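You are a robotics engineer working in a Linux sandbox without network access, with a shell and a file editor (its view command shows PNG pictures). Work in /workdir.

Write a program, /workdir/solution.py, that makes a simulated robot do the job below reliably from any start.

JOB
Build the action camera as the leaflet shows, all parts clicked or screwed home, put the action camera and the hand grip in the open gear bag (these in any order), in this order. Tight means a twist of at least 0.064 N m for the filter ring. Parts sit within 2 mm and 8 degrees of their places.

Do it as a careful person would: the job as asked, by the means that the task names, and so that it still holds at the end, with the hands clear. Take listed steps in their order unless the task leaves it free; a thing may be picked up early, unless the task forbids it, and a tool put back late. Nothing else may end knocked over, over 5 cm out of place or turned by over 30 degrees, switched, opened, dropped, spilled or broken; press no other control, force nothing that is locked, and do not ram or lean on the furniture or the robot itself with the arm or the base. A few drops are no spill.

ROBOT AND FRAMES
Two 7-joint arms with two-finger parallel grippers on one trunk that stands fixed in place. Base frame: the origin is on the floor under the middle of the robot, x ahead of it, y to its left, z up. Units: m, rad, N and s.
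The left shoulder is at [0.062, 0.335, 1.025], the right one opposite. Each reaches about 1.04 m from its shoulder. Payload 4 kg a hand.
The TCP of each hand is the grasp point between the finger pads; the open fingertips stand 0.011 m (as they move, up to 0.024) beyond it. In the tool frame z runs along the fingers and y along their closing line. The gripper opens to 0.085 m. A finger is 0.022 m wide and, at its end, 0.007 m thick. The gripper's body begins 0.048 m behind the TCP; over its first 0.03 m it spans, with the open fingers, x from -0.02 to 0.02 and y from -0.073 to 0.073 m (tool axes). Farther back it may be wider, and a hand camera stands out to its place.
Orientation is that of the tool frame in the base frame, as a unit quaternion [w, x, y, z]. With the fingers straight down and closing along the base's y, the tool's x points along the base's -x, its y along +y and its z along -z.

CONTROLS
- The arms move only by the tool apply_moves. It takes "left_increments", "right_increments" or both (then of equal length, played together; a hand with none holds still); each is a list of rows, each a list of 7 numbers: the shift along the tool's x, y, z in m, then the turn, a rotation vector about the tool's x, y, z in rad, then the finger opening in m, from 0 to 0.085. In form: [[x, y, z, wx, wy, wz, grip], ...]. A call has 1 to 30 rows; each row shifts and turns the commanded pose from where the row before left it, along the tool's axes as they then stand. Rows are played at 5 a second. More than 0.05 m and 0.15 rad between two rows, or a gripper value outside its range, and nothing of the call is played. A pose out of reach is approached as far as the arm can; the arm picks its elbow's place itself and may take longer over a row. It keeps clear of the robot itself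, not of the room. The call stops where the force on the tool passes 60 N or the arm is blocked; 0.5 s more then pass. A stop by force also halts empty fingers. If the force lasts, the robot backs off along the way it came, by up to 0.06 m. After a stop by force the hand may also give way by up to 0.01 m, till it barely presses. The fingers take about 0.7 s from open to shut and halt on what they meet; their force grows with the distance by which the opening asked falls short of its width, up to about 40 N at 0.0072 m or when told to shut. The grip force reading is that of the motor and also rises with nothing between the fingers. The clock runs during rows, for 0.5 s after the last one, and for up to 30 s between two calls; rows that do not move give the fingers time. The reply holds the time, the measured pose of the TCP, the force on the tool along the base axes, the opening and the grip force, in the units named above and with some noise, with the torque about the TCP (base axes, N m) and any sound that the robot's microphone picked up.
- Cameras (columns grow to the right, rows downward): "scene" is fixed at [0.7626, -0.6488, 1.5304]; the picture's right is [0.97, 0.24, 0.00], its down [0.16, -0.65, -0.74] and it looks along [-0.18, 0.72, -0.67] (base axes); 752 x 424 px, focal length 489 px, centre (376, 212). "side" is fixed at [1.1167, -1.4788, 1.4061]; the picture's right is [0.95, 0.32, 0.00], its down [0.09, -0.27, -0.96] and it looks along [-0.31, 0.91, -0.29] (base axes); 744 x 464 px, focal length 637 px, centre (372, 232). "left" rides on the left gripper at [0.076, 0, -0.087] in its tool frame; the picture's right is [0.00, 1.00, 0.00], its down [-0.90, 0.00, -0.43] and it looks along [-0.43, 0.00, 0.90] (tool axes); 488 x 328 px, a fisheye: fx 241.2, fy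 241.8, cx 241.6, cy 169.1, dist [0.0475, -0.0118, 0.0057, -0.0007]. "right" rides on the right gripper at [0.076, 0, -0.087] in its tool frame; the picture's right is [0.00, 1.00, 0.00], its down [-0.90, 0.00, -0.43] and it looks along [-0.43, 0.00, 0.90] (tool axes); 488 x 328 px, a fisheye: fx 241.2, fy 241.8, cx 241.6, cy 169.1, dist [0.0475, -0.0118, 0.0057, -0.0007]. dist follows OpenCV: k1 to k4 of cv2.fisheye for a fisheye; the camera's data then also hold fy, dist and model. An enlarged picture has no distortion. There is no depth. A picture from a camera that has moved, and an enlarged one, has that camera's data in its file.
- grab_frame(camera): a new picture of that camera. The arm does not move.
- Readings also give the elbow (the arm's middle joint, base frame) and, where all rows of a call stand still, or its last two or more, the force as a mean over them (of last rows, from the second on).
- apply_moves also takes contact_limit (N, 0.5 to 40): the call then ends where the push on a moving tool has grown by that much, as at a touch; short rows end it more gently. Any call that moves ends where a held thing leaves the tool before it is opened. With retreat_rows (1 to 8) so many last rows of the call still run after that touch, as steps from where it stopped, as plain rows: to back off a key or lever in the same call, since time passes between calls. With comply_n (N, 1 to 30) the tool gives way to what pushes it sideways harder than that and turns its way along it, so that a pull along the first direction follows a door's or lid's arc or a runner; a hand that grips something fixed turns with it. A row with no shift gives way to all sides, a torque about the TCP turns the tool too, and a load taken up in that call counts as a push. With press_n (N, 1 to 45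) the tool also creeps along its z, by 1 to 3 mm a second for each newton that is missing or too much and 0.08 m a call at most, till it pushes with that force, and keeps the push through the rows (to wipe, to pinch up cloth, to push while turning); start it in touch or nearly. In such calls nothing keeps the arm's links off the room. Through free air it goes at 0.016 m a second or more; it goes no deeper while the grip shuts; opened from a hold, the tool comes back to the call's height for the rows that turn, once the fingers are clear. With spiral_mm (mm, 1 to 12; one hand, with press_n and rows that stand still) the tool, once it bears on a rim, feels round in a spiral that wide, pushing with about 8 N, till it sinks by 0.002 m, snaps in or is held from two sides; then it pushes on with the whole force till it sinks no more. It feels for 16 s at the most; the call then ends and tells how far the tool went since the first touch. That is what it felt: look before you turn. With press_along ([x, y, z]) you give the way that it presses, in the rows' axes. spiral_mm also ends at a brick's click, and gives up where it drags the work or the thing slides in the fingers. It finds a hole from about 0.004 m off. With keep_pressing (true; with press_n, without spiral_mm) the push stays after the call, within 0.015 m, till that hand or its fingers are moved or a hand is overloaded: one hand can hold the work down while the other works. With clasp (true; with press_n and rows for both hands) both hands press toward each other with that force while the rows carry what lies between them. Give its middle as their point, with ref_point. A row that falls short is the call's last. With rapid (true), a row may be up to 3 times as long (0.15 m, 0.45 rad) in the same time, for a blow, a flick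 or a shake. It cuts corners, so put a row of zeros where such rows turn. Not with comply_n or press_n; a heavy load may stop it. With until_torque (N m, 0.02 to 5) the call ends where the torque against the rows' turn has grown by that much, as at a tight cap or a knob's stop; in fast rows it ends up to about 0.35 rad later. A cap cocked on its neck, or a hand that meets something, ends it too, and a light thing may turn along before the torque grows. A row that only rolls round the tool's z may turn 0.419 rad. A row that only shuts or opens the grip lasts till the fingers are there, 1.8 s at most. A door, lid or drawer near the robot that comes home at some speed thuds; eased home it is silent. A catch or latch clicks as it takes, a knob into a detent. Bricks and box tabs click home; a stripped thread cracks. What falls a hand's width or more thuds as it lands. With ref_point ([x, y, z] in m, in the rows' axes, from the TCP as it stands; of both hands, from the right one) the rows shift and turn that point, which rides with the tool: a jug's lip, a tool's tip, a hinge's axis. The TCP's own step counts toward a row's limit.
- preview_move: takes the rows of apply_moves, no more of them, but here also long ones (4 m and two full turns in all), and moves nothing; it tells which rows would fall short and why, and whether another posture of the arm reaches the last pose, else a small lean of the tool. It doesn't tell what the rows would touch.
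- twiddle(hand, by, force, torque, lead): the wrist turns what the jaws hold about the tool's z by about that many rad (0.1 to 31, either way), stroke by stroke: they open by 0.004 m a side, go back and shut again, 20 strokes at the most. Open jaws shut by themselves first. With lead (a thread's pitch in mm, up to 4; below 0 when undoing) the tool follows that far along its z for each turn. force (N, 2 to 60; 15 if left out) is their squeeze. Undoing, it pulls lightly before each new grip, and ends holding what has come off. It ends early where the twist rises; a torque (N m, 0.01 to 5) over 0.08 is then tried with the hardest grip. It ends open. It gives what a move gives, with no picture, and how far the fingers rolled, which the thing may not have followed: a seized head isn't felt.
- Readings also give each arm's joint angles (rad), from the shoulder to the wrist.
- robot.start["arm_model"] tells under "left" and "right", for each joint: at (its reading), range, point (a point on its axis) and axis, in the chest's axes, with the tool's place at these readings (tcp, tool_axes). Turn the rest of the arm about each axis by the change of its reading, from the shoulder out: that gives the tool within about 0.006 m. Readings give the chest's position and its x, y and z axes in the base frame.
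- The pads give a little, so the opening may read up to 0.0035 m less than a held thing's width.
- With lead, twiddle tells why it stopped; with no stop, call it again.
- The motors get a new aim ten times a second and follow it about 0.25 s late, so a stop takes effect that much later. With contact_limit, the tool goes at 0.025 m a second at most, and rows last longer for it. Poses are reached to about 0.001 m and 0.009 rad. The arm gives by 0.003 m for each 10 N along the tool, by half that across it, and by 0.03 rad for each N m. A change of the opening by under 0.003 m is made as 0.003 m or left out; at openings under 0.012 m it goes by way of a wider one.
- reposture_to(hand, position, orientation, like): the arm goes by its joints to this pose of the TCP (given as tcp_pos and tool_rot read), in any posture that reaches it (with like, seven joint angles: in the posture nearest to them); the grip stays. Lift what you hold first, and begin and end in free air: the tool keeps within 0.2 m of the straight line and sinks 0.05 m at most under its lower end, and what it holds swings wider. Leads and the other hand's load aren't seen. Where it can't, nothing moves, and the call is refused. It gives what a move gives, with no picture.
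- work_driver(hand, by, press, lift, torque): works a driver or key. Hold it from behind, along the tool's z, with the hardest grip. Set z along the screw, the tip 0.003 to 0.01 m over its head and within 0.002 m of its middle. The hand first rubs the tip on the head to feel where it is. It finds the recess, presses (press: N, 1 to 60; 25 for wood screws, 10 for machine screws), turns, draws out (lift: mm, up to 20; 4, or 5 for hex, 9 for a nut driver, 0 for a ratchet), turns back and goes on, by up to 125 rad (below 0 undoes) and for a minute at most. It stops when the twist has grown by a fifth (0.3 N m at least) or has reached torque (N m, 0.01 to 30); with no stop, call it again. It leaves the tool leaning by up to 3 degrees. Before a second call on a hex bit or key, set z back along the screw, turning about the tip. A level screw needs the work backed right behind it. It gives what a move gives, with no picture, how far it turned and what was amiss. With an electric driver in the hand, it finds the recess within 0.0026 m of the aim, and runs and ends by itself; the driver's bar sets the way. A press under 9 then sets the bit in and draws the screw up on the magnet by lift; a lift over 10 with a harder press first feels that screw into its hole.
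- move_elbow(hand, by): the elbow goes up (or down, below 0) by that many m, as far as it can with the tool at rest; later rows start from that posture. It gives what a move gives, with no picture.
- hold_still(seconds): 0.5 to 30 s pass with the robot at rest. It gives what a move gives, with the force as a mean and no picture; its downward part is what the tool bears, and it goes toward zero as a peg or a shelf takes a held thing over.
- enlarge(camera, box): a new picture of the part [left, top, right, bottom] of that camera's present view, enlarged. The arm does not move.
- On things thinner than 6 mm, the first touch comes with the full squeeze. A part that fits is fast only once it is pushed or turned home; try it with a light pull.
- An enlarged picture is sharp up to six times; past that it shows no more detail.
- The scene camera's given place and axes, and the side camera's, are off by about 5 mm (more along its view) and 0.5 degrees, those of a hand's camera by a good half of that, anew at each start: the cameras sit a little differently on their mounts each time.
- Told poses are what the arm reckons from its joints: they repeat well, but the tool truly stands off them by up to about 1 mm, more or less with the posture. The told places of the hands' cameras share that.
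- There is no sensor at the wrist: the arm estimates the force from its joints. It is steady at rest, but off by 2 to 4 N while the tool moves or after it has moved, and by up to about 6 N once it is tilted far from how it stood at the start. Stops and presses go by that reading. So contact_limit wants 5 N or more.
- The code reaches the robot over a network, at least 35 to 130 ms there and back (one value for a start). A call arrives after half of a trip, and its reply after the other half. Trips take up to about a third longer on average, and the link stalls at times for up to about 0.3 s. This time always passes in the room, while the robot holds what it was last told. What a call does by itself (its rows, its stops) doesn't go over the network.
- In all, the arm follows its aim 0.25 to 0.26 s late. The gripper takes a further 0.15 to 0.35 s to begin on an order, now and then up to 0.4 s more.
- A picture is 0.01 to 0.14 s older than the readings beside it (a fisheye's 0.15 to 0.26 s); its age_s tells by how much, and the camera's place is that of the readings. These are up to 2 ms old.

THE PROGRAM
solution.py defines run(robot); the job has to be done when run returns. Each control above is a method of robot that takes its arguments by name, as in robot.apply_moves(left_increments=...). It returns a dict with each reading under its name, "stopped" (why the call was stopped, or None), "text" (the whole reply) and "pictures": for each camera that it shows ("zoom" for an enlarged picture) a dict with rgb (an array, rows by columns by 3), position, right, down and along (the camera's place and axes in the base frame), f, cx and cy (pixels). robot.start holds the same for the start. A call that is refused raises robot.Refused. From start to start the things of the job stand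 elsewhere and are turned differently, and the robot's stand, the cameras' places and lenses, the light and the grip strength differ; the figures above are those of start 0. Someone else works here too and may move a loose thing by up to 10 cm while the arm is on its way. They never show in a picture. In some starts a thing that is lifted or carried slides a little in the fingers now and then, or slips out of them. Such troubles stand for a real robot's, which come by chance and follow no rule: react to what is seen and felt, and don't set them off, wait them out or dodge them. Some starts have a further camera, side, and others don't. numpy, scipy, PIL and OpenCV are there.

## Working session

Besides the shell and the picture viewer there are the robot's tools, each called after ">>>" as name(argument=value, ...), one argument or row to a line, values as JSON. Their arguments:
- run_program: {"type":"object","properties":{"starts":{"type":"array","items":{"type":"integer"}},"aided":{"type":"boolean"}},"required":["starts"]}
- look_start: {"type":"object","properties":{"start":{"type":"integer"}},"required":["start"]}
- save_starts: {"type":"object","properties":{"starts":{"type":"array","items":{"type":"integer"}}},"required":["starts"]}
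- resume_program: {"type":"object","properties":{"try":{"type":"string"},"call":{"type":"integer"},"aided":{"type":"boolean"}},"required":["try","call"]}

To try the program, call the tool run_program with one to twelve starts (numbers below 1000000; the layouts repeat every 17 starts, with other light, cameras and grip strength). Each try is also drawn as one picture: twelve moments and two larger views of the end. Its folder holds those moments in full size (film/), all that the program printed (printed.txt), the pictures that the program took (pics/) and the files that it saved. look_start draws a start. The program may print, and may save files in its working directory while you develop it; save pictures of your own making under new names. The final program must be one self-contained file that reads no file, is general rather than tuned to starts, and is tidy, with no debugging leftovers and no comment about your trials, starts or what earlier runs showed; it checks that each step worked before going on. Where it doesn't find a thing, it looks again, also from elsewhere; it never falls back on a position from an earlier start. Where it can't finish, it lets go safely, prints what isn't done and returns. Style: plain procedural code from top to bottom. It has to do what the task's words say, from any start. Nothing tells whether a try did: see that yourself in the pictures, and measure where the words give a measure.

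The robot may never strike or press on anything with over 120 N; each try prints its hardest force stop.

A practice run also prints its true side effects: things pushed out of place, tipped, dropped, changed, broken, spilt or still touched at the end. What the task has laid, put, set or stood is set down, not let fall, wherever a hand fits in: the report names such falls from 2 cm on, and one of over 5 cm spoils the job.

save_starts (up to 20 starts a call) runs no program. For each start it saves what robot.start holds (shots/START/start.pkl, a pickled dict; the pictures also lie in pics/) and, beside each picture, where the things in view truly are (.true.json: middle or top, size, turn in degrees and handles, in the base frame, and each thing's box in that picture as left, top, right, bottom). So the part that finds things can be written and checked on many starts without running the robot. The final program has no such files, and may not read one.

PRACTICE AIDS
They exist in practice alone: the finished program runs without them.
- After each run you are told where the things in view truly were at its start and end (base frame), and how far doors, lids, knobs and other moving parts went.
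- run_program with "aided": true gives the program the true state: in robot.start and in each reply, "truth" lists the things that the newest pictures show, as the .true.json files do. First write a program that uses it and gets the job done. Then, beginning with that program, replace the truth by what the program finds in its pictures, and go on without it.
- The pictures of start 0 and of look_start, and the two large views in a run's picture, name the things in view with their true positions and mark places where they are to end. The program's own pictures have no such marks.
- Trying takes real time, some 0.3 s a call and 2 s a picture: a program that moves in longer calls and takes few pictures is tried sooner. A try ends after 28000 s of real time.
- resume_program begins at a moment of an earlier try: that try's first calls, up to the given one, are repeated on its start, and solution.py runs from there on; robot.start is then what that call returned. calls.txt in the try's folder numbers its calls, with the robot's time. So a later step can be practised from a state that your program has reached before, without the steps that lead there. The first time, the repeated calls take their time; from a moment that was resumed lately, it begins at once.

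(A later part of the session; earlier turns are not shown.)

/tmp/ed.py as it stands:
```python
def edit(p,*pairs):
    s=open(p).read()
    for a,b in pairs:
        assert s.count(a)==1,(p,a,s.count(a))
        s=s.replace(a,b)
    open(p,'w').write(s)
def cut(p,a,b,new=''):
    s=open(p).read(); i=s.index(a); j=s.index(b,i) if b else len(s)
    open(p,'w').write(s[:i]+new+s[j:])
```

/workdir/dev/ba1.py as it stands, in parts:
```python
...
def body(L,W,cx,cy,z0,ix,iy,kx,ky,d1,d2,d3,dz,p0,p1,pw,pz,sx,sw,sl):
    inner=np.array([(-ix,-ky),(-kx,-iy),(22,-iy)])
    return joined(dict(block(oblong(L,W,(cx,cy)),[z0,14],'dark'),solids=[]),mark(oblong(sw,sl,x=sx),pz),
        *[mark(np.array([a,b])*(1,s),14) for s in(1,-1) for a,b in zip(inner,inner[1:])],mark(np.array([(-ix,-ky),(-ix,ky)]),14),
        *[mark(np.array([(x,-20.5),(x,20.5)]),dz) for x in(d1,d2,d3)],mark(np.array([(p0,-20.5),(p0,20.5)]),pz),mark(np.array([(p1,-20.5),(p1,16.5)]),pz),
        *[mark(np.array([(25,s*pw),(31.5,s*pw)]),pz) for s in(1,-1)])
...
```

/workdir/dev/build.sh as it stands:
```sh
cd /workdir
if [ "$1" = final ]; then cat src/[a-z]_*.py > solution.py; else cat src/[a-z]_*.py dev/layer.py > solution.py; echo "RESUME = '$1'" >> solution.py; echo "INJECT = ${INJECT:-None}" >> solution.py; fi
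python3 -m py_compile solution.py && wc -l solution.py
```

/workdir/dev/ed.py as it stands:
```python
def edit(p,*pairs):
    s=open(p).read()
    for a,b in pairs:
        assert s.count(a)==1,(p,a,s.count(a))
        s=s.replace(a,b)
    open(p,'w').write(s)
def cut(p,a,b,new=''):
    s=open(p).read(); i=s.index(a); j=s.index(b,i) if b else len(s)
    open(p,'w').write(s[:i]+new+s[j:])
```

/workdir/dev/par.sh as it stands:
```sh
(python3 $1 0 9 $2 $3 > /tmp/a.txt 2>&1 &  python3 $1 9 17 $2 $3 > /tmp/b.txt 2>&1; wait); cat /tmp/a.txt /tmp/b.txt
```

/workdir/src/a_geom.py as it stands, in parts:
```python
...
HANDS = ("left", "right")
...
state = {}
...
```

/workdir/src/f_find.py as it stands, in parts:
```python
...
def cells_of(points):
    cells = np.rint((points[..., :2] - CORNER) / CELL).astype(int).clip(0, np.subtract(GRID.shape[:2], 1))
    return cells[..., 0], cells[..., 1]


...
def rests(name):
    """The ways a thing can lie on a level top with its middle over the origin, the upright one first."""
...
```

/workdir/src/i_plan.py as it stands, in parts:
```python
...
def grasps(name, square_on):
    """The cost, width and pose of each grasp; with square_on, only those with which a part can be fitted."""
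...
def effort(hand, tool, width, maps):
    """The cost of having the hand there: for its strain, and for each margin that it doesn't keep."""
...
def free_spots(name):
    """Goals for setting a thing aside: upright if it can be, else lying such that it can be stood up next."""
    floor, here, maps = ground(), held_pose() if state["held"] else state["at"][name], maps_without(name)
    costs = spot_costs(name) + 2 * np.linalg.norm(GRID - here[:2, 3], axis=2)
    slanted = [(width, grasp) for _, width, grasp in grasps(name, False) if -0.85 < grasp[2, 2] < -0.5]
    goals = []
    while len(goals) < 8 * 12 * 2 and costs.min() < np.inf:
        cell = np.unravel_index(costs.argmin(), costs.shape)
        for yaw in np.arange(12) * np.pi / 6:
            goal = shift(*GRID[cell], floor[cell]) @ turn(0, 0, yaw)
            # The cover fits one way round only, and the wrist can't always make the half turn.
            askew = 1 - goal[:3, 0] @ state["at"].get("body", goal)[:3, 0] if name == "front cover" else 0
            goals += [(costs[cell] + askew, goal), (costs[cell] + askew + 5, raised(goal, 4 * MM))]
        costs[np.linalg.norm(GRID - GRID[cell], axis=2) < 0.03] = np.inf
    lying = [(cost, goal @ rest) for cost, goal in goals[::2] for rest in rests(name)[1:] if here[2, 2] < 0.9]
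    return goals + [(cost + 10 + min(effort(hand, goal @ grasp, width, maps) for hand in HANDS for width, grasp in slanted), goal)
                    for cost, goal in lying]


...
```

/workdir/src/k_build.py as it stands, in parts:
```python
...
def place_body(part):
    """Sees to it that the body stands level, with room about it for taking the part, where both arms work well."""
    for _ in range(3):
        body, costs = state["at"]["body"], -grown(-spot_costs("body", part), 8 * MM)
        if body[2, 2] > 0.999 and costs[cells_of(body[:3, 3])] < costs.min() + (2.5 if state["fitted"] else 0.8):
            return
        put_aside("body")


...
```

```bash
cd /workdir/dev; python3 - <<'E'
exec(open('ed.py').read())
edit('/workdir/src/i_plan.py',
('''    slanted = [(width, grasp) for _, width, grasp in grasps(name, False) if -0.85 < grasp[2, 2] < -0.5]
''',''),
('''< 0.03] = np.inf
    lying = [(cost, goal @ rest) for cost, goal in goals[::2] for rest in rests(name)[1:] if here[2, 2] < 0.9]
    return goals + [(cost + 10 + min(effort(hand, goal @ grasp, width, maps) for hand in HANDS for width, grasp in slanted), goal)
                    for cost, goal in lying]
''','''< 0.04] = np.inf
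    if here[2, 2] > 0.9:
        return goals
    righting = [(hand, width, grasp) for hand in HANDS for _, width, grasp in grasps(name, False)
                if -0.85 < grasp[2, 2] < -0.5 and any(effort(hand, goal @ grasp, width, maps) < np.inf for _, goal in goals)]
    for (cost, goal), rest in product(goals[::2], rests(name)[1:]):
        efforts = [effort(hand, goal @ rest @ grasp, width, maps) for hand, width, grasp in righting]
        goals.append((cost + 10 + min(efforts, default=np.inf), goal @ rest))
    return goals
'''))
E
sh par.sh plan2.py > /tmp/p2.txt; grep -c . /tmp/p2.txt; grep FAIL /tmp/p2.txt | cut -c1-250; awk '{print $NF}' /tmp/p2.txt | sort -n | tail -3
```

```text
102
13s
15s
18s
```

```bash
cd /workdir/dev; sh par.sh plan1.py | cut -c1-330; INJECT="{'memory card':0.5,'body':0.3,'hand grip':0.4,'*':0.25}" sh build.sh
```

```text
0 body:r b0.0 e0.4>(0.56,-0.01,0.749) e0.0 | card:l b0.0 e0.1>e0.0 | batt:l b0.0 e0.0>e0.5 | modu:l b0.6 e0.2>(0.63,-0.06,0.749) e0.5 | modu:r b0.0 e0.2>e0.0 | cove:r b0.3 e0.9>(0.65,-0.05,0.749) e0.2 | cove:r b0.0 e0.4>e1.2 | ring:r b0.0 e0.0>e1.2 | cap:r b0.0 e0.3>e1.2 | cap:r b0.0 e0.0>e1.2 | body:l b0.0 e0.1>(0.65,0.35,0.741
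1 body:r b0.0 e0.0>(0.52,-0.05,0.749) e0.0 | card:r b0.0 e0.0>e0.1 | batt:r b0.8 e0.9>(0.44,0.08,0.749) e0.7 | batt:r b0.0 e0.1>e0.4 | modu:l b0.0 e0.9>e0.1 | cove:r b0.0 e0.3>e1.2 | ring:r b0.0 e0.0>e1.2 | cap:r b0.0 e0.0>e1.2 | cap:r b0.0 e0.6>e1.2 | body:l b0.0 e0.1>(0.62,0.31,0.741) e0.0 | grip:l b0.0 e0.0>(0.58,0.35,0.741) 
2 card:r b0.0 e0.0>e0.0 | batt:r b0.0 e0.0>e1.3 | modu:r b0.0 e0.0>e0.1 | cove:r b0.0 e0.3>e1.3 | ring:l b0.0 e0.0>e1.2 | cap:l b0.0 e0.0>e1.2 | cap:l b0.0 e0.0>e1.2 | body:l b0.0 e0.0>(0.71,0.18,0.741) e0.7 | grip:l b0.0 e0.0>(0.71,0.24,0.741) e1.2 4s
3 card:r b0.0 e0.4>e0.3 | batt:r b0.0 e0.1>e0.9 | modu:r b0.0 e0.0>e0.5 | cove:r b0.0 e1.2>e1.7 | ring:r b0.0 e0.0>e1.6 | cap:r b0.0 e0.8>e1.7 | cap:r b0.0 e0.0>e1.7 | body:l b0.3 e0.7>(0.69,0.32,0.741) e0.7 | grip:l b0.0 e0.0>(0.65,0.35,0.741) e0.4 13s
4 body:r b0.0 e0.0>(0.54,-0.08,0.749) e0.0 | card:r b0.0 e0.0>e0.1 | batt:l b0.0 e0.1>e0.7 | modu:r b0.0 e0.4>e0.0 | cove:r b0.0 e0.8>e1.2 | ring:r b0.0 e0.0>e1.2 | cap:r b0.0 e0.3>e1.2 | cap:r b0.0 e0.0>e1.2 | body:l b0.0 e0.3>(0.65,0.28,0.741) e0.0 | grip:l b0.0 e0.1>(0.62,0.32,0.741) e0.4 13s
5 card:r b0.0 e0.0>e0.0 | batt:r b0.0 e0.4>e1.2 | modu:r b0.2 e0.2>(0.36,0.03,0.749) e0.0 | modu:r b0.0 e0.0>e0.0 | cove:r b0.0 e0.0>e1.2 | ring:l b0.0 e0.0>e1.2 | cap:l b0.0 e0.4>e1.2 | cap:l b0.0 e0.0>e1.2 | body:l b0.0 e0.0>(0.71,0.18,0.741) e0.7 | grip:l b0.0 e0.0>(0.71,0.24,0.741) e1.2 8s
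6 body:r b0.0 e0.0>(0.62,-0.05,0.749) e0.0 | card:r b0.0 e0.9>e0.6 | batt:r b0.0 e0.1>e0.7 | modu:r b0.0 e0.1>e0.0 | cove:r b0.5 e0.3>(0.67,-0.13,0.749) e0.4 | cove:r b0.0 e0.3>e1.2 | ring:r b0.0 e0.5>e1.2 | cap:r b0.0 e1.3>e1.2 | cap:r b0.0 e0.8>e1.6 | body:l b0.2 e0.8>(0.72,0.28,0.741) e0.5 | grip:l b0.0 e0.0>(0.69,0.32,0.741)
7 card:r b0.0 e0.0>e0.0 | batt:l b0.0 e0.4>e1.2 | modu:r b0.0 e0.0>e0.1 | cove:r b0.0 e0.2>e1.3 | ring:l b0.0 e0.0>e1.2 | cap:l b0.0 e0.2>e1.2 | cap:l b0.0 e0.0>e1.2 | body:l b0.0 e0.0>(0.71,0.18,0.741) e0.7 | grip:l b0.8 e0.6>(0.42,-0.03,0.749) e0.9 | grip:l b0.0 e0.1>(0.71,0.24,0.741) e1.2 8s
8 body:r b0.2 e0.0>(0.61,-0.08,0.749) e0.0 | card:r b0.0 e0.5>e0.0 | batt:r b0.0 e0.1>e1.3 | modu:r b0.3 e0.0>(0.53,0.01,0.749) e0.2 | modu:r b0.0 e0.1>e0.5 | cove:r b0.2 e1.2>(0.51,0.00,0.749) e0.0 | cove:r b0.0 e0.1>e1.3 | ring:r b0.0 e0.6>e1.2 | cap:r b0.0 e1.2>e1.2 | cap:r b0.0 e0.5>e1.2 | body:l b0.0 e1.0>(0.72,0.28,0.741) 
9 grip:r b0.0 e0.0>(0.42,0.00,0.749) e0.0 | card:r b0.0 e0.0>e0.0 | batt:l b0.0 e0.1>e0.8 | modu:r b0.0 e0.1>e0.4 | cove:r b0.0 e1.0>e1.2 | ring:r b0.0 e0.0>e1.2 | cap:r b0.0 e0.2>e1.2 | cap:r b0.0 e0.0>e1.2 | body:l b0.0 e0.3>(0.65,0.28,0.741) e0.0 | grip:l b0.0 e0.0>(0.62,0.32,0.741) e0.4 14s
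10 body:r b0.0 e0.1>(0.47,0.02,0.749) e0.0 | card:l b0.0 e0.0>e0.0 | batt:r b0.0 e0.0>e0.4 | modu:r b0.0 e0.1>e0.0 | cove:r b0.0 e0.6>e1.2 | ring:r b0.0 e0.0>e1.2 | cap:r b0.0 e0.1>e1.2 | cap:r b0.0 e0.0>e1.2 | body:l b0.2 e0.1>(0.81,0.18,0.747) e1.4 | grip:l b0.0 e0.0>(0.45,-0.00,0.749) e0.0 | grip:l b0.5 e0.7>(0.82,0.13,0.749)
11 body:r b0.2 e0.4>(0.58,0.00,0.749) e0.0 | grip:l b0.0 e0.0>(0.49,0.08,0.749) e0.0 | card:l b0.0 e0.1>e0.4 | batt:l b1.6 e0.6>(0.55,0.13,0.757L) e0.1 | batt:l b0.8 e0.6>(0.63,0.05,0.749) e0.9 | batt:l b0.0 e0.7>e1.4 | modu:l b0.0 e1.2>e0.4 | cove:r b0.3 e0.8>(0.69,-0.02,0.749) e0.1 | cove:r b0.0 e1.3>e1.3 | ring:r b0.0 e0.8>e1
12 body:r b0.0 e0.1>(0.59,-0.13,0.749) e0.0 | body:r b0.0 e0.0>(0.59,-0.13,0.749) e0.0 | body:r b0.0 e0.0>(0.59,-0.13,0.749) e0.0 | card:r b0.0 e0.0>e0.1 | batt:r b0.0 e0.0>e0.4 | modu:r b0.0 e0.9>e0.0 | cove:r b0.0 e1.2>e1.2 | ring:r b0.0 e0.0>e1.2 | cap:r b0.0 e0.2>e1.2 | cap:r b0.0 e0.0>e1.2 | body:l b0.0 e1.3>(0.65,0.28,0.74
13 body:r b0.2 e0.0>(0.61,-0.03,0.749) e0.0 | card:r b0.0 e0.3>e0.1 | batt:l b0.0 e0.4>e1.0 | modu:r b0.0 e0.1>e0.3 | cove:r b0.0 e1.6>e1.3 | ring:r b0.0 e0.0>e1.6 | cap:r b0.0 e0.7>e1.6 | cap:r b0.0 e0.2>e1.2 | body:l b0.0 e0.7>(0.69,0.31,0.741) e0.1 | grip:l b0.0 e0.0>(0.65,0.35,0.741) e0.4 13s
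14 body:r b0.0 e0.9>(0.61,-0.08,0.749) e0.0 | grip:r b0.0 e0.0>(0.46,0.04,0.749) e0.0 | card:r b0.0 e0.4>e0.4 | batt:r b0.0 e1.3>e0.4 | modu:r b0.0 e1.0>e0.0 | cove:r b0.0 e1.5>e1.2 | ring:r b0.0 e0.0>e1.2 | cap:r b0.0 e0.6>e1.2 | cap:r b0.0 e0.5>e1.4 | body:l b0.0 e1.1>(0.69,0.31,0.741) e0.1 | grip:l b0.0 e0.0>(0.65,0.35,0.741)
15 body:r b0.0 e0.0>(0.48,-0.03,0.749) e0.0 | card:r b0.0 e0.0>e0.1 | batt:r b0.0 e0.0>e0.4 | modu:r b0.0 e0.5>e0.0 | cove:r b0.0 e0.9>e1.2 | ring:r b0.0 e0.0>e1.2 | cap:r b0.0 e0.9>e1.2 | cap:r b0.0 e0.0>e1.2 | body:l b0.0 e0.1>(0.69,0.24,0.741) e0.2 | grip:l b0.0 e0.0>(0.65,0.28,0.741) e0.4 11s
16 body:r b0.0 e0.0>(0.57,-0.04,0.749) e0.0 | card:l b0.0 e0.1>e0.1 | batt:r b0.0 e0.0>e0.4 | modu:r b0.0 e1.1>e0.0 | cove:r b0.0 e1.1>e1.2 | ring:r b0.0 e0.0>e1.2 | cap:r b0.0 e0.8>e1.2 | cap:r b0.0 e1.0>e1.2 | body:l b0.0 e0.3>(0.69,0.31,0.741) e0.1 | grip:l b0.0 e0.0>(0.65,0.35,0.741) e0.4 11s
1757 solution.py
```

```bash
cd /workdir/dev; python3 - <<'E'
exec(open('ed.py').read())
edit('/workdir/src/k_build.py',
('''    for _ in range(3):
        body, costs''','''    for slack in (2.5 if state["fitted"] else 0.8, 2.5, np.inf):
        body, costs'''),
('''costs[cells_of(body[:3, 3])] < costs.min() + (2.5 if state["fitted"] else 0.8):''','''costs[cells_of(body[:3, 3])] <= costs.min() + slack:'''))
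E
INJECT="{'memory card':0.5,'body':0.3,'hand grip':0.4,'*':0.25}" sh build.sh
```

```text
1757 solution.py
```

>>> run_program(
  starts=[68,69,70,71,73,74,75,76,77,79,80,82],
  aided=true,
)

```text
start 68: the program ran to its end; ended at 887 s after 354 calls; force stops 0; side effects: none; picture: runs/020_start68/film.png
truly, at the start (base frame, m): action camera middle [0.629, -0.033, 0.756], turned 123.0 degrees; memory card middle [0.541, 0.088, 0.761], turned -45.0 degrees; camera battery middle [0.531, 0.244, 0.752], turned 129.0 degrees; lens module middle [0.704, 0.006, 0.766], turned -73.0 degrees; front cover middle [0.754, -0.132, 0.76], turned 141.0 degrees; filter ring middle [0.626, -0.131, 0.754], turned -45.0 degrees; lens cap middle [0.691, -0.196, 0.754], turned -45.0 degrees; shutter cap middle [0.572, -0.094, 0.753], turned -160.0 degrees; open gear bag middle [0.654, 0.35, 0.794]; hand grip middle [0.429, 0.061, 0.798], turned 2.0 degrees
truly, at the end (base frame, m): action camera middle [0.56, -0.006, 0.756], turned -152.0 degrees; memory card middle [0.534, -0.02, 0.765], turned -152.0 degrees; camera battery middle [0.547, -0.012, 0.765], turned -152.0 degrees; lens module middle [0.573, 0.001, 0.772], turned 29.0 degrees; front cover middle [0.581, -0.071, 0.761], turned -158.0 degrees; filter ring middle [0.626, -0.131, 0.754], turned -45.0 degrees; lens cap middle [0.691, -0.196, 0.754], turned -45.0 degrees; shutter cap middle [0.572, -0.094, 0.754], turned -160.0 degrees; open gear bag middle [0.654, 0.35, 0.794]; hand grip middle [0.429, 0.061, 0.798], turned 2.0 degrees; cabin door lever middle [0.608, 0.695, 1.021], turned to -0.0 degrees (shut 0.0, open 40.0)
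truly, parts that move: cabin door lever turns from 0 (shut) to 40 (open) degrees: -0 at the start, -0 to -0 on the way, -0 at the end
INJECT front cover <552.0,-22.6,802.3 y-151.0 t0.4>
front cover: the front cover slipped out of the fingers
front cover: the front cover can't be got at
front cover: the front cover can't be got at
front cover: the front cover can't be got at
front cover: the front cover can't be got at
front cover: the front cover can't be got at
not done: fit the front cover, fit the filter ring, fit the lens cap, fit the shutter cap, pack the body, pack the hand grip
calls 354 pics 106 time 886.7 cpu 198 rss 257

start 69: the program ran to its end; ended at 1198 s after 604 calls; force stops 0; side effects: none; picture: runs/020_start69/film.png
truly, at the start (base frame, m): action camera middle [0.52, -0.122, 0.756], turned -7.0 degrees; memory card middle [0.506, 0.053, 0.761], turned -45.0 degrees; camera battery middle [0.387, 0.132, 0.747], turned -30.0 degrees; lens module middle [0.62, 0.025, 0.764], turned -106.0 degrees; front cover middle [0.663, -0.13, 0.76], turned 106.0 degrees; filter ring middle [0.59, -0.166, 0.754], turned -45.0 degrees; lens cap middle [0.655, -0.231, 0.754], turned -45.0 degrees; shutter cap middle [0.707, -0.18, 0.753], turned 34.0 degrees; open gear bag middle [0.619, 0.315, 0.794]; hand grip middle [0.498, 0.207, 0.789], turned -66.0 degrees; small work board middle [0.566, -0.071, 0.749], turned -45.0 degrees
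truly, at the end (base frame, m): action camera middle [0.619, 0.316, 0.748], turned -136.0 degrees; memory card middle [0.599, 0.296, 0.757], turned -136.0 degrees; camera battery middle [0.609, 0.307, 0.757], turned 45.0 degrees; lens module middle [0.63, 0.327, 0.763], turned 44.0 degrees; front cover middle [0.619, 0.316, 0.766], turned -135.0 degrees; filter ring middle [0.63, 0.327, 0.778], turned 176.0 degrees; lens cap middle [0.63, 0.327, 0.781], turned -73.0 degrees; shutter cap middle [0.605, 0.302, 0.777], turned 60.0 degrees; open gear bag middle [0.619, 0.315, 0.794]; hand grip middle [0.586, 0.35, 0.79], turned -56.0 degrees; cabin door lever middle [0.573, 0.66, 1.021], turned to -0.0 degrees (shut 0.0, open 40.0)
truly, parts that move: cabin door lever turns from 0 (shut) to 40 (open) degrees: -0 at the start, -0 to -0 on the way, -0 at the end
INJECT battery <490.2,25.9,773.7 y78.8 t0.2>
battery: the battery slipped out of the fingers
INJECT battery <497.6,15.5,770.5 y92.8 t0.5>
battery: the battery slipped out of the fingers
INJECT filter ring <497.5,-66.3,804.6 y-0.3 t0.4>
filter ring: the filter ring slipped out of the fingers
done
calls 604 pics 148 time 1197.8 cpu 196 rss 261

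start 70: the program ran to its end; ended at 1164 s after 555 calls; force stops 0; side effects: none; picture: runs/020_start70/film.png
truly, at the start (base frame, m): action camera middle [0.362, -0.054, 0.756], turned -18.0 degrees; memory card middle [0.445, 0.08, 0.761], turned -90.0 degrees; camera battery middle [0.392, 0.087, 0.761], turned 6.0 degrees; lens module middle [0.476, 0.023, 0.767], turned 171.0 degrees; front cover middle [0.417, -0.207, 0.76], turned 95.0 degrees; filter ring middle [0.34, -0.175, 0.754], turned 20.0 degrees; lens cap middle [0.413, -0.132, 0.754], turned 87.0 degrees; shutter cap middle [0.431, -0.035, 0.753], turned 165.0 degrees; open gear bag middle [0.71, 0.185, 0.794]; hand grip middle [0.55, 0.129, 0.789], turned 17.0 degrees; small work board middle [0.4, -0.05, 0.749], turned -90.0 degrees
truly, at the end (base frame, m): action camera middle [0.716, 0.187, 0.748], turned -178.0 degrees; memory card middle [0.688, 0.186, 0.757], turned -178.0 degrees; camera battery middle [0.702, 0.186, 0.757], turned -178.0 degrees; lens module middle [0.731, 0.187, 0.763], turned 1.0 degrees; front cover middle [0.716, 0.187, 0.766], turned -178.0 degrees; filter ring middle [0.731, 0.187, 0.778], turned 6.0 degrees; lens cap middle [0.731, 0.187, 0.781], turned 58.0 degrees; shutter cap middle [0.696, 0.186, 0.777], turned 120.0 degrees; open gear bag middle [0.71, 0.185, 0.794]; hand grip middle [0.715, 0.237, 0.79], turned 61.0 degrees
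truly, parts that move: cabin door lever turns from 0 (shut) to 40 (open) degrees: -0 at the start, -0 to -0 on the way, -0 at the end
lens module: the lens module slipped out of the fingers
INJECT front cover <346.2,-48.2,801.2 y-2.7 t0.3>
front cover: the front cover slipped out of the fingers
front cover: the body slipped out of the fingers
INJECT filter ring <386.6,-179.4,800.7 y26.0 t0.4>
filter ring: the filter ring slipped out of the fingers
done
calls 555 pics 146 time 1163.6 cpu 197 rss 263

start 71: the program ran to its end; ended at 678 s after 252 calls; force stops 0; side effects: none; picture: runs/020_start71/film.png
truly, at the start (base frame, m): action camera middle [0.651, -0.074, 0.756], turned -71.0 degrees; memory card middle [0.58, 0.053, 0.761], turned -46.0 degrees; camera battery middle [0.465, 0.065, 0.761], turned 126.0 degrees; lens module middle [0.584, -0.001, 0.767], turned 13.0 degrees; front cover middle [0.732, -0.127, 0.76], turned 19.0 degrees; filter ring middle [0.663, -0.167, 0.754], turned -46.0 degrees; lens cap middle [0.727, -0.233, 0.754], turned -46.0 degrees; shutter cap middle [0.568, -0.093, 0.753], turned 102.0 degrees; open gear bag middle [0.69, 0.315, 0.794]; hand grip middle [0.423, 0.126, 0.789], turned 1.0 degrees; small work board middle [0.639, -0.071, 0.749], turned -46.0 degrees
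truly, at the end (base frame, m): action camera middle [0.642, -0.076, 0.756], turned -60.0 degrees; memory card middle [0.636, -0.063, 0.754], turned 28.0 degrees; camera battery middle [0.465, 0.065, 0.761], turned 126.0 degrees; lens module middle [0.584, -0.001, 0.767], turned 13.0 degrees; front cover middle [0.732, -0.127, 0.76], turned 19.0 degrees; filter ring middle [0.663, -0.167, 0.754], turned -46.0 degrees; lens cap middle [0.727, -0.233, 0.754], turned -46.0 degrees; shutter cap middle [0.568, -0.093, 0.753], turned 102.0 degrees; open gear bag middle [0.69, 0.315, 0.794]; hand grip middle [0.423, 0.126, 0.789], turned 1.0 degrees; cabin door lever middle [0.644, 0.66, 1.021], turned to -0.0 degrees (shut 0.0, open 40.0)
truly, parts that move: cabin door lever turns from 0 (shut) to 40 (open) degrees: -0 at the start, -0 to -0 on the way, -0 at the end
INJECT memory card <647.6,-46.1,774.6 y117.4 t0.3>
memory card: the memory card slipped out of the fingers
memory card: the memory card isn't where it was seen
memory card: the fingers missed the memory card
memory card: the body slipped out of the fingers
memory card: the memory card isn't where it was seen
memory card: the memory card isn't to be seen
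not done: fit the memory card, fit the battery, fit the lens module, fit the front cover, fit the filter ring, fit the lens cap, fit the shutter cap, pack the body, pack the hand grip
calls 252 pics 85 time 678.3 cpu 180 rss 306

start 73: the program ran to its end; ended at 1079 s after 591 calls; force stops 0; side effects: none; picture: runs/020_start73/film.png
truly, at the start (base frame, m): action camera middle [0.443, -0.03, 0.756], turned 178.0 degrees; memory card middle [0.448, 0.079, 0.761], turned -88.0 degrees; camera battery middle [0.475, 0.127, 0.761], turned -155.0 degrees; lens module middle [0.299, 0.032, 0.764], turned -78.0 degrees; front cover middle [0.44, -0.126, 0.76], turned 154.0 degrees; filter ring middle [0.36, -0.139, 0.754], turned -88.0 degrees; lens cap middle [0.388, -0.228, 0.754], turned -111.0 degrees; shutter cap middle [0.349, -0.081, 0.753], turned 122.0 degrees; open gear bag middle [0.71, 0.185, 0.794]; hand grip middle [0.414, 0.19, 0.798], turned -123.0 degrees; camera leaflet middle [0.657, -0.135, 0.873], turned -95.0 degrees; small work board middle [0.407, -0.052, 0.749], turned -88.0 degrees
truly, at the end (base frame, m): action camera middle [0.711, 0.183, 0.748], turned -1.0 degrees; memory card middle [0.739, 0.184, 0.757], turned 179.0 degrees; camera battery middle [0.725, 0.183, 0.757], turned -1.0 degrees; lens module middle [0.695, 0.184, 0.763], turned 179.0 degrees; front cover middle [0.711, 0.183, 0.766], turned 0.0 degrees; filter ring middle [0.695, 0.184, 0.778], turned 138.0 degrees; lens cap middle [0.695, 0.184, 0.781], turned -57.0 degrees; shutter cap middle [0.731, 0.183, 0.777], turned 177.0 degrees; open gear bag middle [0.71, 0.185, 0.794]; hand grip middle [0.711, 0.237, 0.79], turned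 -25.0 degrees
truly, parts that move: cabin door lever turns from 0 (shut) to 40 (open) degrees: -0 at the start, -0 to -0 on the way, -0 at the end
INJECT memory card <413.6,-43.6,804.3 y177.8 t0.5>
memory card: the memory card slipped out of the fingers
INJECT memory card <378.3,-12.7,774.3 y17.8 t0.3>
memory card: the memory card slipped out of the fingers
INJECT body <445.4,-2.0,761.0 y141.4 t0.0>
memory card: the body slipped out of the fingers
done
calls 591 pics 151 time 1079.3 cpu 194 rss 253

start 74: the program ran to its end; ended at 1877 s after 846 calls; force stops 0; side effects: none; picture: runs/020_start74/film.png
truly, at the start (base frame, m): action camera middle [0.648, -0.139, 0.756], turned 45.0 degrees; memory card middle [0.612, 0.019, 0.761], turned -44.0 degrees; camera battery middle [0.46, 0.047, 0.758], turned 77.0 degrees; lens module middle [0.551, -0.096, 0.767], turned -76.0 degrees; front cover middle [0.788, -0.166, 0.76], turned -44.0 degrees; filter ring middle [0.7, -0.199, 0.754], turned -44.0 degrees; lens cap middle [0.766, -0.263, 0.754], turned -44.0 degrees; shutter cap middle [0.678, -0.068, 0.753], turned 135.0 degrees; open gear bag middle [0.725, 0.28, 0.794]; hand grip middle [0.537, 0.049, 0.798], turned 30.0 degrees
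truly, at the end (base frame, m): action camera middle [0.729, 0.286, 0.748], turned 47.0 degrees; memory card middle [0.75, 0.307, 0.757], turned 47.0 degrees; camera battery middle [0.739, 0.295, 0.757], turned 47.0 degrees; lens module middle [0.719, 0.274, 0.763], turned -134.0 degrees; front cover middle [0.729, 0.286, 0.766], turned 47.0 degrees; filter ring middle [0.719, 0.274, 0.778], turned -8.0 degrees; lens cap middle [0.719, 0.274, 0.781], turned 95.0 degrees; shutter cap middle [0.743, 0.3, 0.777], turned -53.0 degrees; open gear bag middle [0.725, 0.28, 0.794]; hand grip middle [0.69, 0.317, 0.79], turned 180.0 degrees; cabin door lever middle [0.679, 0.624, 1.021], turned to -0.0 degrees (shut 0.0, open 40.0)
truly, parts that move: cabin door lever turns from 0 (shut) to 40 (open) degrees: -0 at the start, -0 to -0 on the way, -0 at the end
INJECT body <651.5,-119.1,768.6 y41.9 t0.1>
memory card: the body slipped out of the fingers
INJECT memory card <617.1,10.9,769.6 y107.7 t0.2>
memory card: the memory card slipped out of the fingers
INJECT memory card <668.8,-72.3,792.4 y12.9 t48.5>
memory card: the memory card slipped out of the fingers
memory card: the fingers missed the memory card
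done
calls 846 pics 212 time 1877.4 cpu 304 rss 277

start 75: the program ran to its end; ended at 1239 s after 555 calls; force stops 0; side effects: none; picture: runs/020_start75/film.png
truly, at the start (base frame, m): action camera middle [0.359, 0.015, 0.756], turned 168.0 degrees; memory card middle [0.445, 0.08, 0.761], turned -90.0 degrees; camera battery middle [0.566, 0.174, 0.752], turned -45.0 degrees; lens module middle [0.493, -0.201, 0.767], turned -177.0 degrees; front cover middle [0.435, -0.175, 0.76], turned -90.0 degrees; filter ring middle [0.337, -0.131, 0.754], turned -7.0 degrees; lens cap middle [0.35, -0.227, 0.754], turned -90.0 degrees; shutter cap middle [0.415, -0.04, 0.753], turned -131.0 degrees; open gear bag middle [0.71, 0.185, 0.794]; hand grip middle [0.423, 0.259, 0.757], turned 1.0 degrees; camera leaflet middle [0.669, -0.114, 0.873], turned -90.0 degrees; small work board middle [0.4, -0.05, 0.749], turned -90.0 degrees
truly, at the end (base frame, m): action camera middle [0.713, 0.185, 0.748], turned 179.0 degrees; memory card middle [0.683, 0.185, 0.757], turned -1.0 degrees; camera battery middle [0.699, 0.185, 0.757], turned -1.0 degrees; lens module middle [0.728, 0.184, 0.763], turned 178.0 degrees; front cover middle [0.713, 0.185, 0.766], turned 178.0 degrees; filter ring middle [0.728, 0.184, 0.778], turned 14.0 degrees; lens cap middle [0.728, 0.184, 0.781], turned -34.0 degrees; shutter cap middle [0.693, 0.185, 0.777], turned -71.0 degrees; open gear bag middle [0.71, 0.185, 0.794]; hand grip middle [0.548, 0.048, 0.757], turned -17.0 degrees
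truly, parts that move: cabin door lever turns from 0 (shut) to 40 (open) degrees: -0 at the start, -0 to -0 on the way, -0 at the end
INJECT hand grip <479.3,15.2,758.9 y-48.7 t0.3>
hand grip: the hand grip slipped out of the fingers
hand grip: the hand grip can't be got at
hand grip: the hand grip can't be got at
hand grip: the hand grip can't be got at
hand grip: the hand grip can't be got at
hand grip: the hand grip can't be got at
not done: pack the hand grip
calls 555 pics 150 time 1239.0 cpu 205 rss 274

start 76: the program ran to its end; ended at 2413 s after 1086 calls; force stops 0; side effects: none; picture: runs/020_start76/film.png
truly, at the start (base frame, m): action camera middle [0.668, -0.1, 0.756], turned -72.0 degrees; memory card middle [0.612, 0.018, 0.761], turned -45.0 degrees; camera battery middle [0.489, 0.052, 0.761], turned -58.0 degrees; lens module middle [0.599, -0.186, 0.764], turned 52.0 degrees; front cover middle [0.785, -0.17, 0.76], turned -45.0 degrees; filter ring middle [0.706, -0.173, 0.754], turned 120.0 degrees; lens cap middle [0.762, -0.267, 0.754], turned -45.0 degrees; shutter cap middle [0.707, -0.239, 0.753], turned 13.0 degrees; open gear bag middle [0.725, 0.28, 0.794]; hand grip middle [0.474, -0.108, 0.789], turned -17.0 degrees
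truly, at the end (base frame, m): action camera middle [0.723, 0.279, 0.748], turned 47.0 degrees; memory card middle [0.743, 0.3, 0.757], turned 47.0 degrees; camera battery middle [0.733, 0.29, 0.757], turned 48.0 degrees; lens module middle [0.713, 0.268, 0.763], turned -132.0 degrees; front cover middle [0.723, 0.279, 0.766], turned 48.0 degrees; filter ring middle [0.713, 0.268, 0.778], turned -84.0 degrees; lens cap middle [0.713, 0.268, 0.781], turned -134.0 degrees; shutter cap middle [0.737, 0.294, 0.777], turned -134.0 degrees; open gear bag middle [0.725, 0.28, 0.794]; hand grip middle [0.69, 0.316, 0.79], turned -54.0 degrees; cabin door lever middle [0.679, 0.624, 1.021], turned to -0.0 degrees (shut 0.0, open 40.0)
truly, parts that move: cabin door lever turns from 0 (shut) to 40 (open) degrees: -0 at the start, -0 to -0 on the way, -0 at the end
INJECT memory card <602.5,-118.8,774.7 y120.3 t0.2>
memory card: the memory card slipped out of the fingers
INJECT body <595.3,-36.5,769.8 y-25.1 t0.1>
memory card: the body slipped out of the fingers
INJECT memory card <570.2,-63.1,773.7 y43.2 t0.1>
memory card: the memory card slipped out of the fingers
memory card: the memory card can't be got at
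memory card: the fingers missed the memory card
done
calls 1086 pics 290 time 2412.9 cpu 392 rss 270

start 77: the program ran to its end; ended at 1066 s after 553 calls; force stops 0; side effects: none; picture: runs/020_start77/film.png
truly, at the start (base frame, m): action camera middle [0.575, -0.042, 0.756], turned -101.0 degrees; memory card middle [0.541, 0.018, 0.761], turned -45.0 degrees; camera battery middle [0.528, 0.128, 0.756], turned 139.0 degrees; lens module middle [0.519, -0.151, 0.767], turned -67.0 degrees; front cover middle [0.714, -0.17, 0.76], turned -45.0 degrees; filter ring middle [0.588, -0.18, 0.754], turned 83.0 degrees; lens cap middle [0.691, -0.267, 0.754], turned -45.0 degrees; shutter cap middle [0.626, -0.121, 0.753], turned -26.0 degrees; open gear bag middle [0.654, 0.28, 0.794]; hand grip middle [0.524, 0.06, 0.798], turned 81.0 degrees; small work board middle [0.601, -0.106, 0.749], turned -45.0 degrees
truly, at the end (base frame, m): action camera middle [0.656, 0.281, 0.748], turned 45.0 degrees; memory card middle [0.677, 0.3, 0.757], turned 45.0 degrees; camera battery middle [0.666, 0.29, 0.757], turned -135.0 degrees; lens module middle [0.645, 0.27, 0.763], turned -136.0 degrees; front cover middle [0.656, 0.281, 0.766], turned 45.0 degrees; filter ring middle [0.645, 0.27, 0.778], turned -132.0 degrees; lens cap middle [0.645, 0.27, 0.781], turned -17.0 degrees; shutter cap middle [0.67, 0.295, 0.777], turned 10.0 degrees; open gear bag middle [0.654, 0.28, 0.794]; hand grip middle [0.622, 0.314, 0.79], turned -60.0 degrees; cabin door lever middle [0.608, 0.624, 1.021], turned to -0.0 degrees (shut 0.0, open 40.0); cabin door middle [0.404, 0.828, 0.999], turned to 0.0 degrees (shut 0.0, open 100.0)
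truly, parts that move: cabin door lever turns from 0 (shut) to 40 (open) degrees: -0 at the start, -0 to -0 on the way, -0 at the end; cabin door turns from 0 (shut) to 100 (open) degrees: 0 at the start, 0 to 0 on the way, 0 at the end
INJECT hand grip <446.7,5.2,759.1 y-116.9 t0.0>
memory card: the hand grip slipped out of the fingers
INJECT battery <577.4,-36.9,804.5 y79.8 t0.3>
battery: the battery slipped out of the fingers
lens module: the lens module slipped out of the fingers
done
calls 553 pics 130 time 1066.3 cpu 175 rss 292

start 79: the program ran to its end; ended at 1196 s after 599 calls; force stops 0; side effects: none; picture: runs/020_start79/film.png
truly, at the start (base frame, m): action camera middle [0.652, -0.044, 0.756], turned -45.0 degrees; memory card middle [0.606, 0.094, 0.761], turned -45.0 degrees; camera battery middle [0.664, 0.13, 0.747], turned 37.0 degrees; lens module middle [0.685, 0.013, 0.767], turned -37.0 degrees; front cover middle [0.779, -0.093, 0.76], turned -45.0 degrees; filter ring middle [0.699, -0.098, 0.754], turned -18.0 degrees; lens cap middle [0.756, -0.19, 0.754], turned -45.0 degrees; shutter cap middle [0.747, -0.142, 0.753], turned -166.0 degrees; open gear bag middle [0.725, 0.35, 0.794]; hand grip middle [0.584, 0.129, 0.798], turned 146.0 degrees
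truly, at the end (base frame, m): action camera middle [0.728, 0.354, 0.748], turned 47.0 degrees; memory card middle [0.749, 0.376, 0.757], turned 47.0 degrees; camera battery middle [0.738, 0.365, 0.757], turned 47.0 degrees; lens module middle [0.717, 0.343, 0.763], turned 46.0 degrees; front cover middle [0.728, 0.354, 0.766], turned 47.0 degrees; filter ring middle [0.717, 0.343, 0.778], turned 94.0 degrees; lens cap middle [0.717, 0.343, 0.781], turned -149.0 degrees; shutter cap middle [0.742, 0.369, 0.777], turned 31.0 degrees; open gear bag middle [0.725, 0.35, 0.794]; hand grip middle [0.691, 0.388, 0.79], turned 70.0 degrees
truly, parts that move: cabin door lever turns from 0 (shut) to 40 (open) degrees: -0 at the start, -0 to -0 on the way, -0 at the end
INJECT hand grip <510.7,84.8,759.3 y2.7 t0.2>
memory card: the hand grip slipped out of the fingers
INJECT battery <622.2,43.9,774.7 y96.1 t0.3>
battery: the battery slipped out of the fingers
INJECT shutter cap <716.9,-48.1,761.1 y5.4 t0.2>
shutter cap: the shutter cap slipped out of the fingers
done
calls 599 pics 145 time 1195.9 cpu 190 rss 267

start 80: the program ran to its end; ended at 1494 s after 1034 calls; force stops 0; side effects: none; picture: runs/020_start80/film.png
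truly, at the start (base frame, m): action camera middle [0.575, -0.159, 0.756], turned -85.0 degrees; memory card middle [0.541, 0.018, 0.761], turned -45.0 degrees; camera battery middle [0.334, 0.013, 0.752], turned -71.0 degrees; lens module middle [0.689, -0.07, 0.767], turned 80.0 degrees; front cover middle [0.753, -0.22, 0.76], turned 120.0 degrees; filter ring middle [0.587, -0.041, 0.754], turned -153.0 degrees; lens cap middle [0.691, -0.267, 0.754], turned -45.0 degrees; shutter cap middle [0.648, -0.178, 0.753], turned -77.0 degrees; open gear bag middle [0.654, 0.28, 0.794]; hand grip middle [0.435, -0.071, 0.798], turned -159.0 degrees
truly, at the end (base frame, m): action camera middle [0.623, -0.108, 0.756], turned -149.0 degrees; memory card middle [0.599, -0.124, 0.765], turned -149.0 degrees; camera battery middle [0.611, -0.115, 0.765], turned -149.0 degrees; lens module middle [0.637, -0.1, 0.771], turned 31.0 degrees; front cover middle [0.623, -0.108, 0.774], turned -149.0 degrees; filter ring middle [0.558, -0.045, 0.754], turned -63.0 degrees; lens cap middle [0.692, -0.266, 0.754], turned -45.0 degrees; shutter cap middle [0.649, -0.177, 0.753], turned -77.0 degrees; open gear bag middle [0.654, 0.28, 0.794]; hand grip middle [0.436, -0.071, 0.798], turned -159.0 degrees; cabin door lever middle [0.608, 0.624, 1.021], turned to -0.0 degrees (shut 0.0, open 40.0); cabin door middle [0.404, 0.828, 0.999], turned to 0.0 degrees (shut 0.0, open 100.0)
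truly, parts that move: cabin door lever turns from 0 (shut) to 40 (open) degrees: -0 at the start, -0 to -0 on the way, -0 at the end; cabin door turns from 0 (shut) to 100 (open) degrees: 0 at the start, 0 to 0 on the way, 0 at the end
INJECT body <580.5,-147.1,760.3 y-106.7 t0.2>
memory card: the body slipped out of the fingers
INJECT memory card <569.8,-84.5,774.4 y50.8 t0.2>
memory card: the memory card slipped out of the fingers
INJECT filter ring <587.0,-91.9,801.1 y-2.3 t0.2>
filter ring: the filter ring slipped out of the fingers
filter ring: the filter ring doesn't go in
filter ring: the filter ring doesn't go in
filter ring: the filter ring doesn't go in
filter ring: the filter ring doesn't go in
filter ring: the filter ring doesn't go in
not done: fit the filter ring, fit the lens cap, fit the shutter cap, pack the body, pack the hand grip
calls 1034 pics 172 time 1493.6 cpu 207 rss 275

start 82: the program ran to its end; ended at 445 s after 173 calls; force stops 0; side effects: none; picture: runs/020_start82/film.png
truly, at the start (base frame, m): action camera middle [0.682, -0.066, 0.756], turned -61.0 degrees; memory card middle [0.576, 0.053, 0.761], turned -45.0 degrees; camera battery middle [0.507, 0.206, 0.752], turned 124.0 degrees; lens module middle [0.647, 0.03, 0.767], turned -136.0 degrees; front cover middle [0.75, -0.134, 0.76], turned -45.0 degrees; filter ring middle [0.661, -0.166, 0.754], turned -45.0 degrees; lens cap middle [0.711, -0.219, 0.754], turned -145.0 degrees; shutter cap middle [0.62, 0.002, 0.753], turned 142.0 degrees; open gear bag middle [0.69, 0.315, 0.794]; hand grip middle [0.52, 0.057, 0.798], turned -78.0 degrees; small work board middle [0.636, -0.071, 0.749], turned -45.0 degrees
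truly, at the end (base frame, m): action camera middle [0.618, -0.082, 0.756], turned 30.0 degrees; memory card middle [0.644, -0.067, 0.765], turned -150.0 degrees; camera battery middle [0.507, 0.206, 0.752], turned 124.0 degrees; lens module middle [0.647, 0.03, 0.767], turned -136.0 degrees; front cover middle [0.75, -0.134, 0.76], turned -45.0 degrees; filter ring middle [0.661, -0.166, 0.754], turned -45.0 degrees; lens cap middle [0.711, -0.219, 0.754], turned -145.0 degrees; shutter cap middle [0.62, 0.002, 0.753], turned 142.0 degrees; open gear bag middle [0.69, 0.315, 0.794]; hand grip middle [0.506, 0.051, 0.798], turned -80.0 degrees; cabin door lever middle [0.644, 0.66, 1.021], turned to -0.0 degrees (shut 0.0, open 40.0)
truly, parts that move: cabin door lever turns from 0 (shut) to 40 (open) degrees: -0 at the start, -0 to -0 on the way, -0 at the end
INJECT hand grip <506.9,52.4,764.6 y-18.5 t0.3>
memory card: the hand grip slipped out of the fingers
memory card: the memory card isn't in its place
memory card: the memory card isn't to be seen
memory card: the memory card isn't to be seen
memory card: the memory card isn't to be seen
memory card: the memory card isn't to be seen
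not done: fit the memory card, fit the battery, fit the lens module, fit the front cover, fit the filter ring, fit the lens cap, fit the shutter cap, pack the body, pack the hand grip
calls 173 pics 52 time 444.7 cpu 136 rss 254
```

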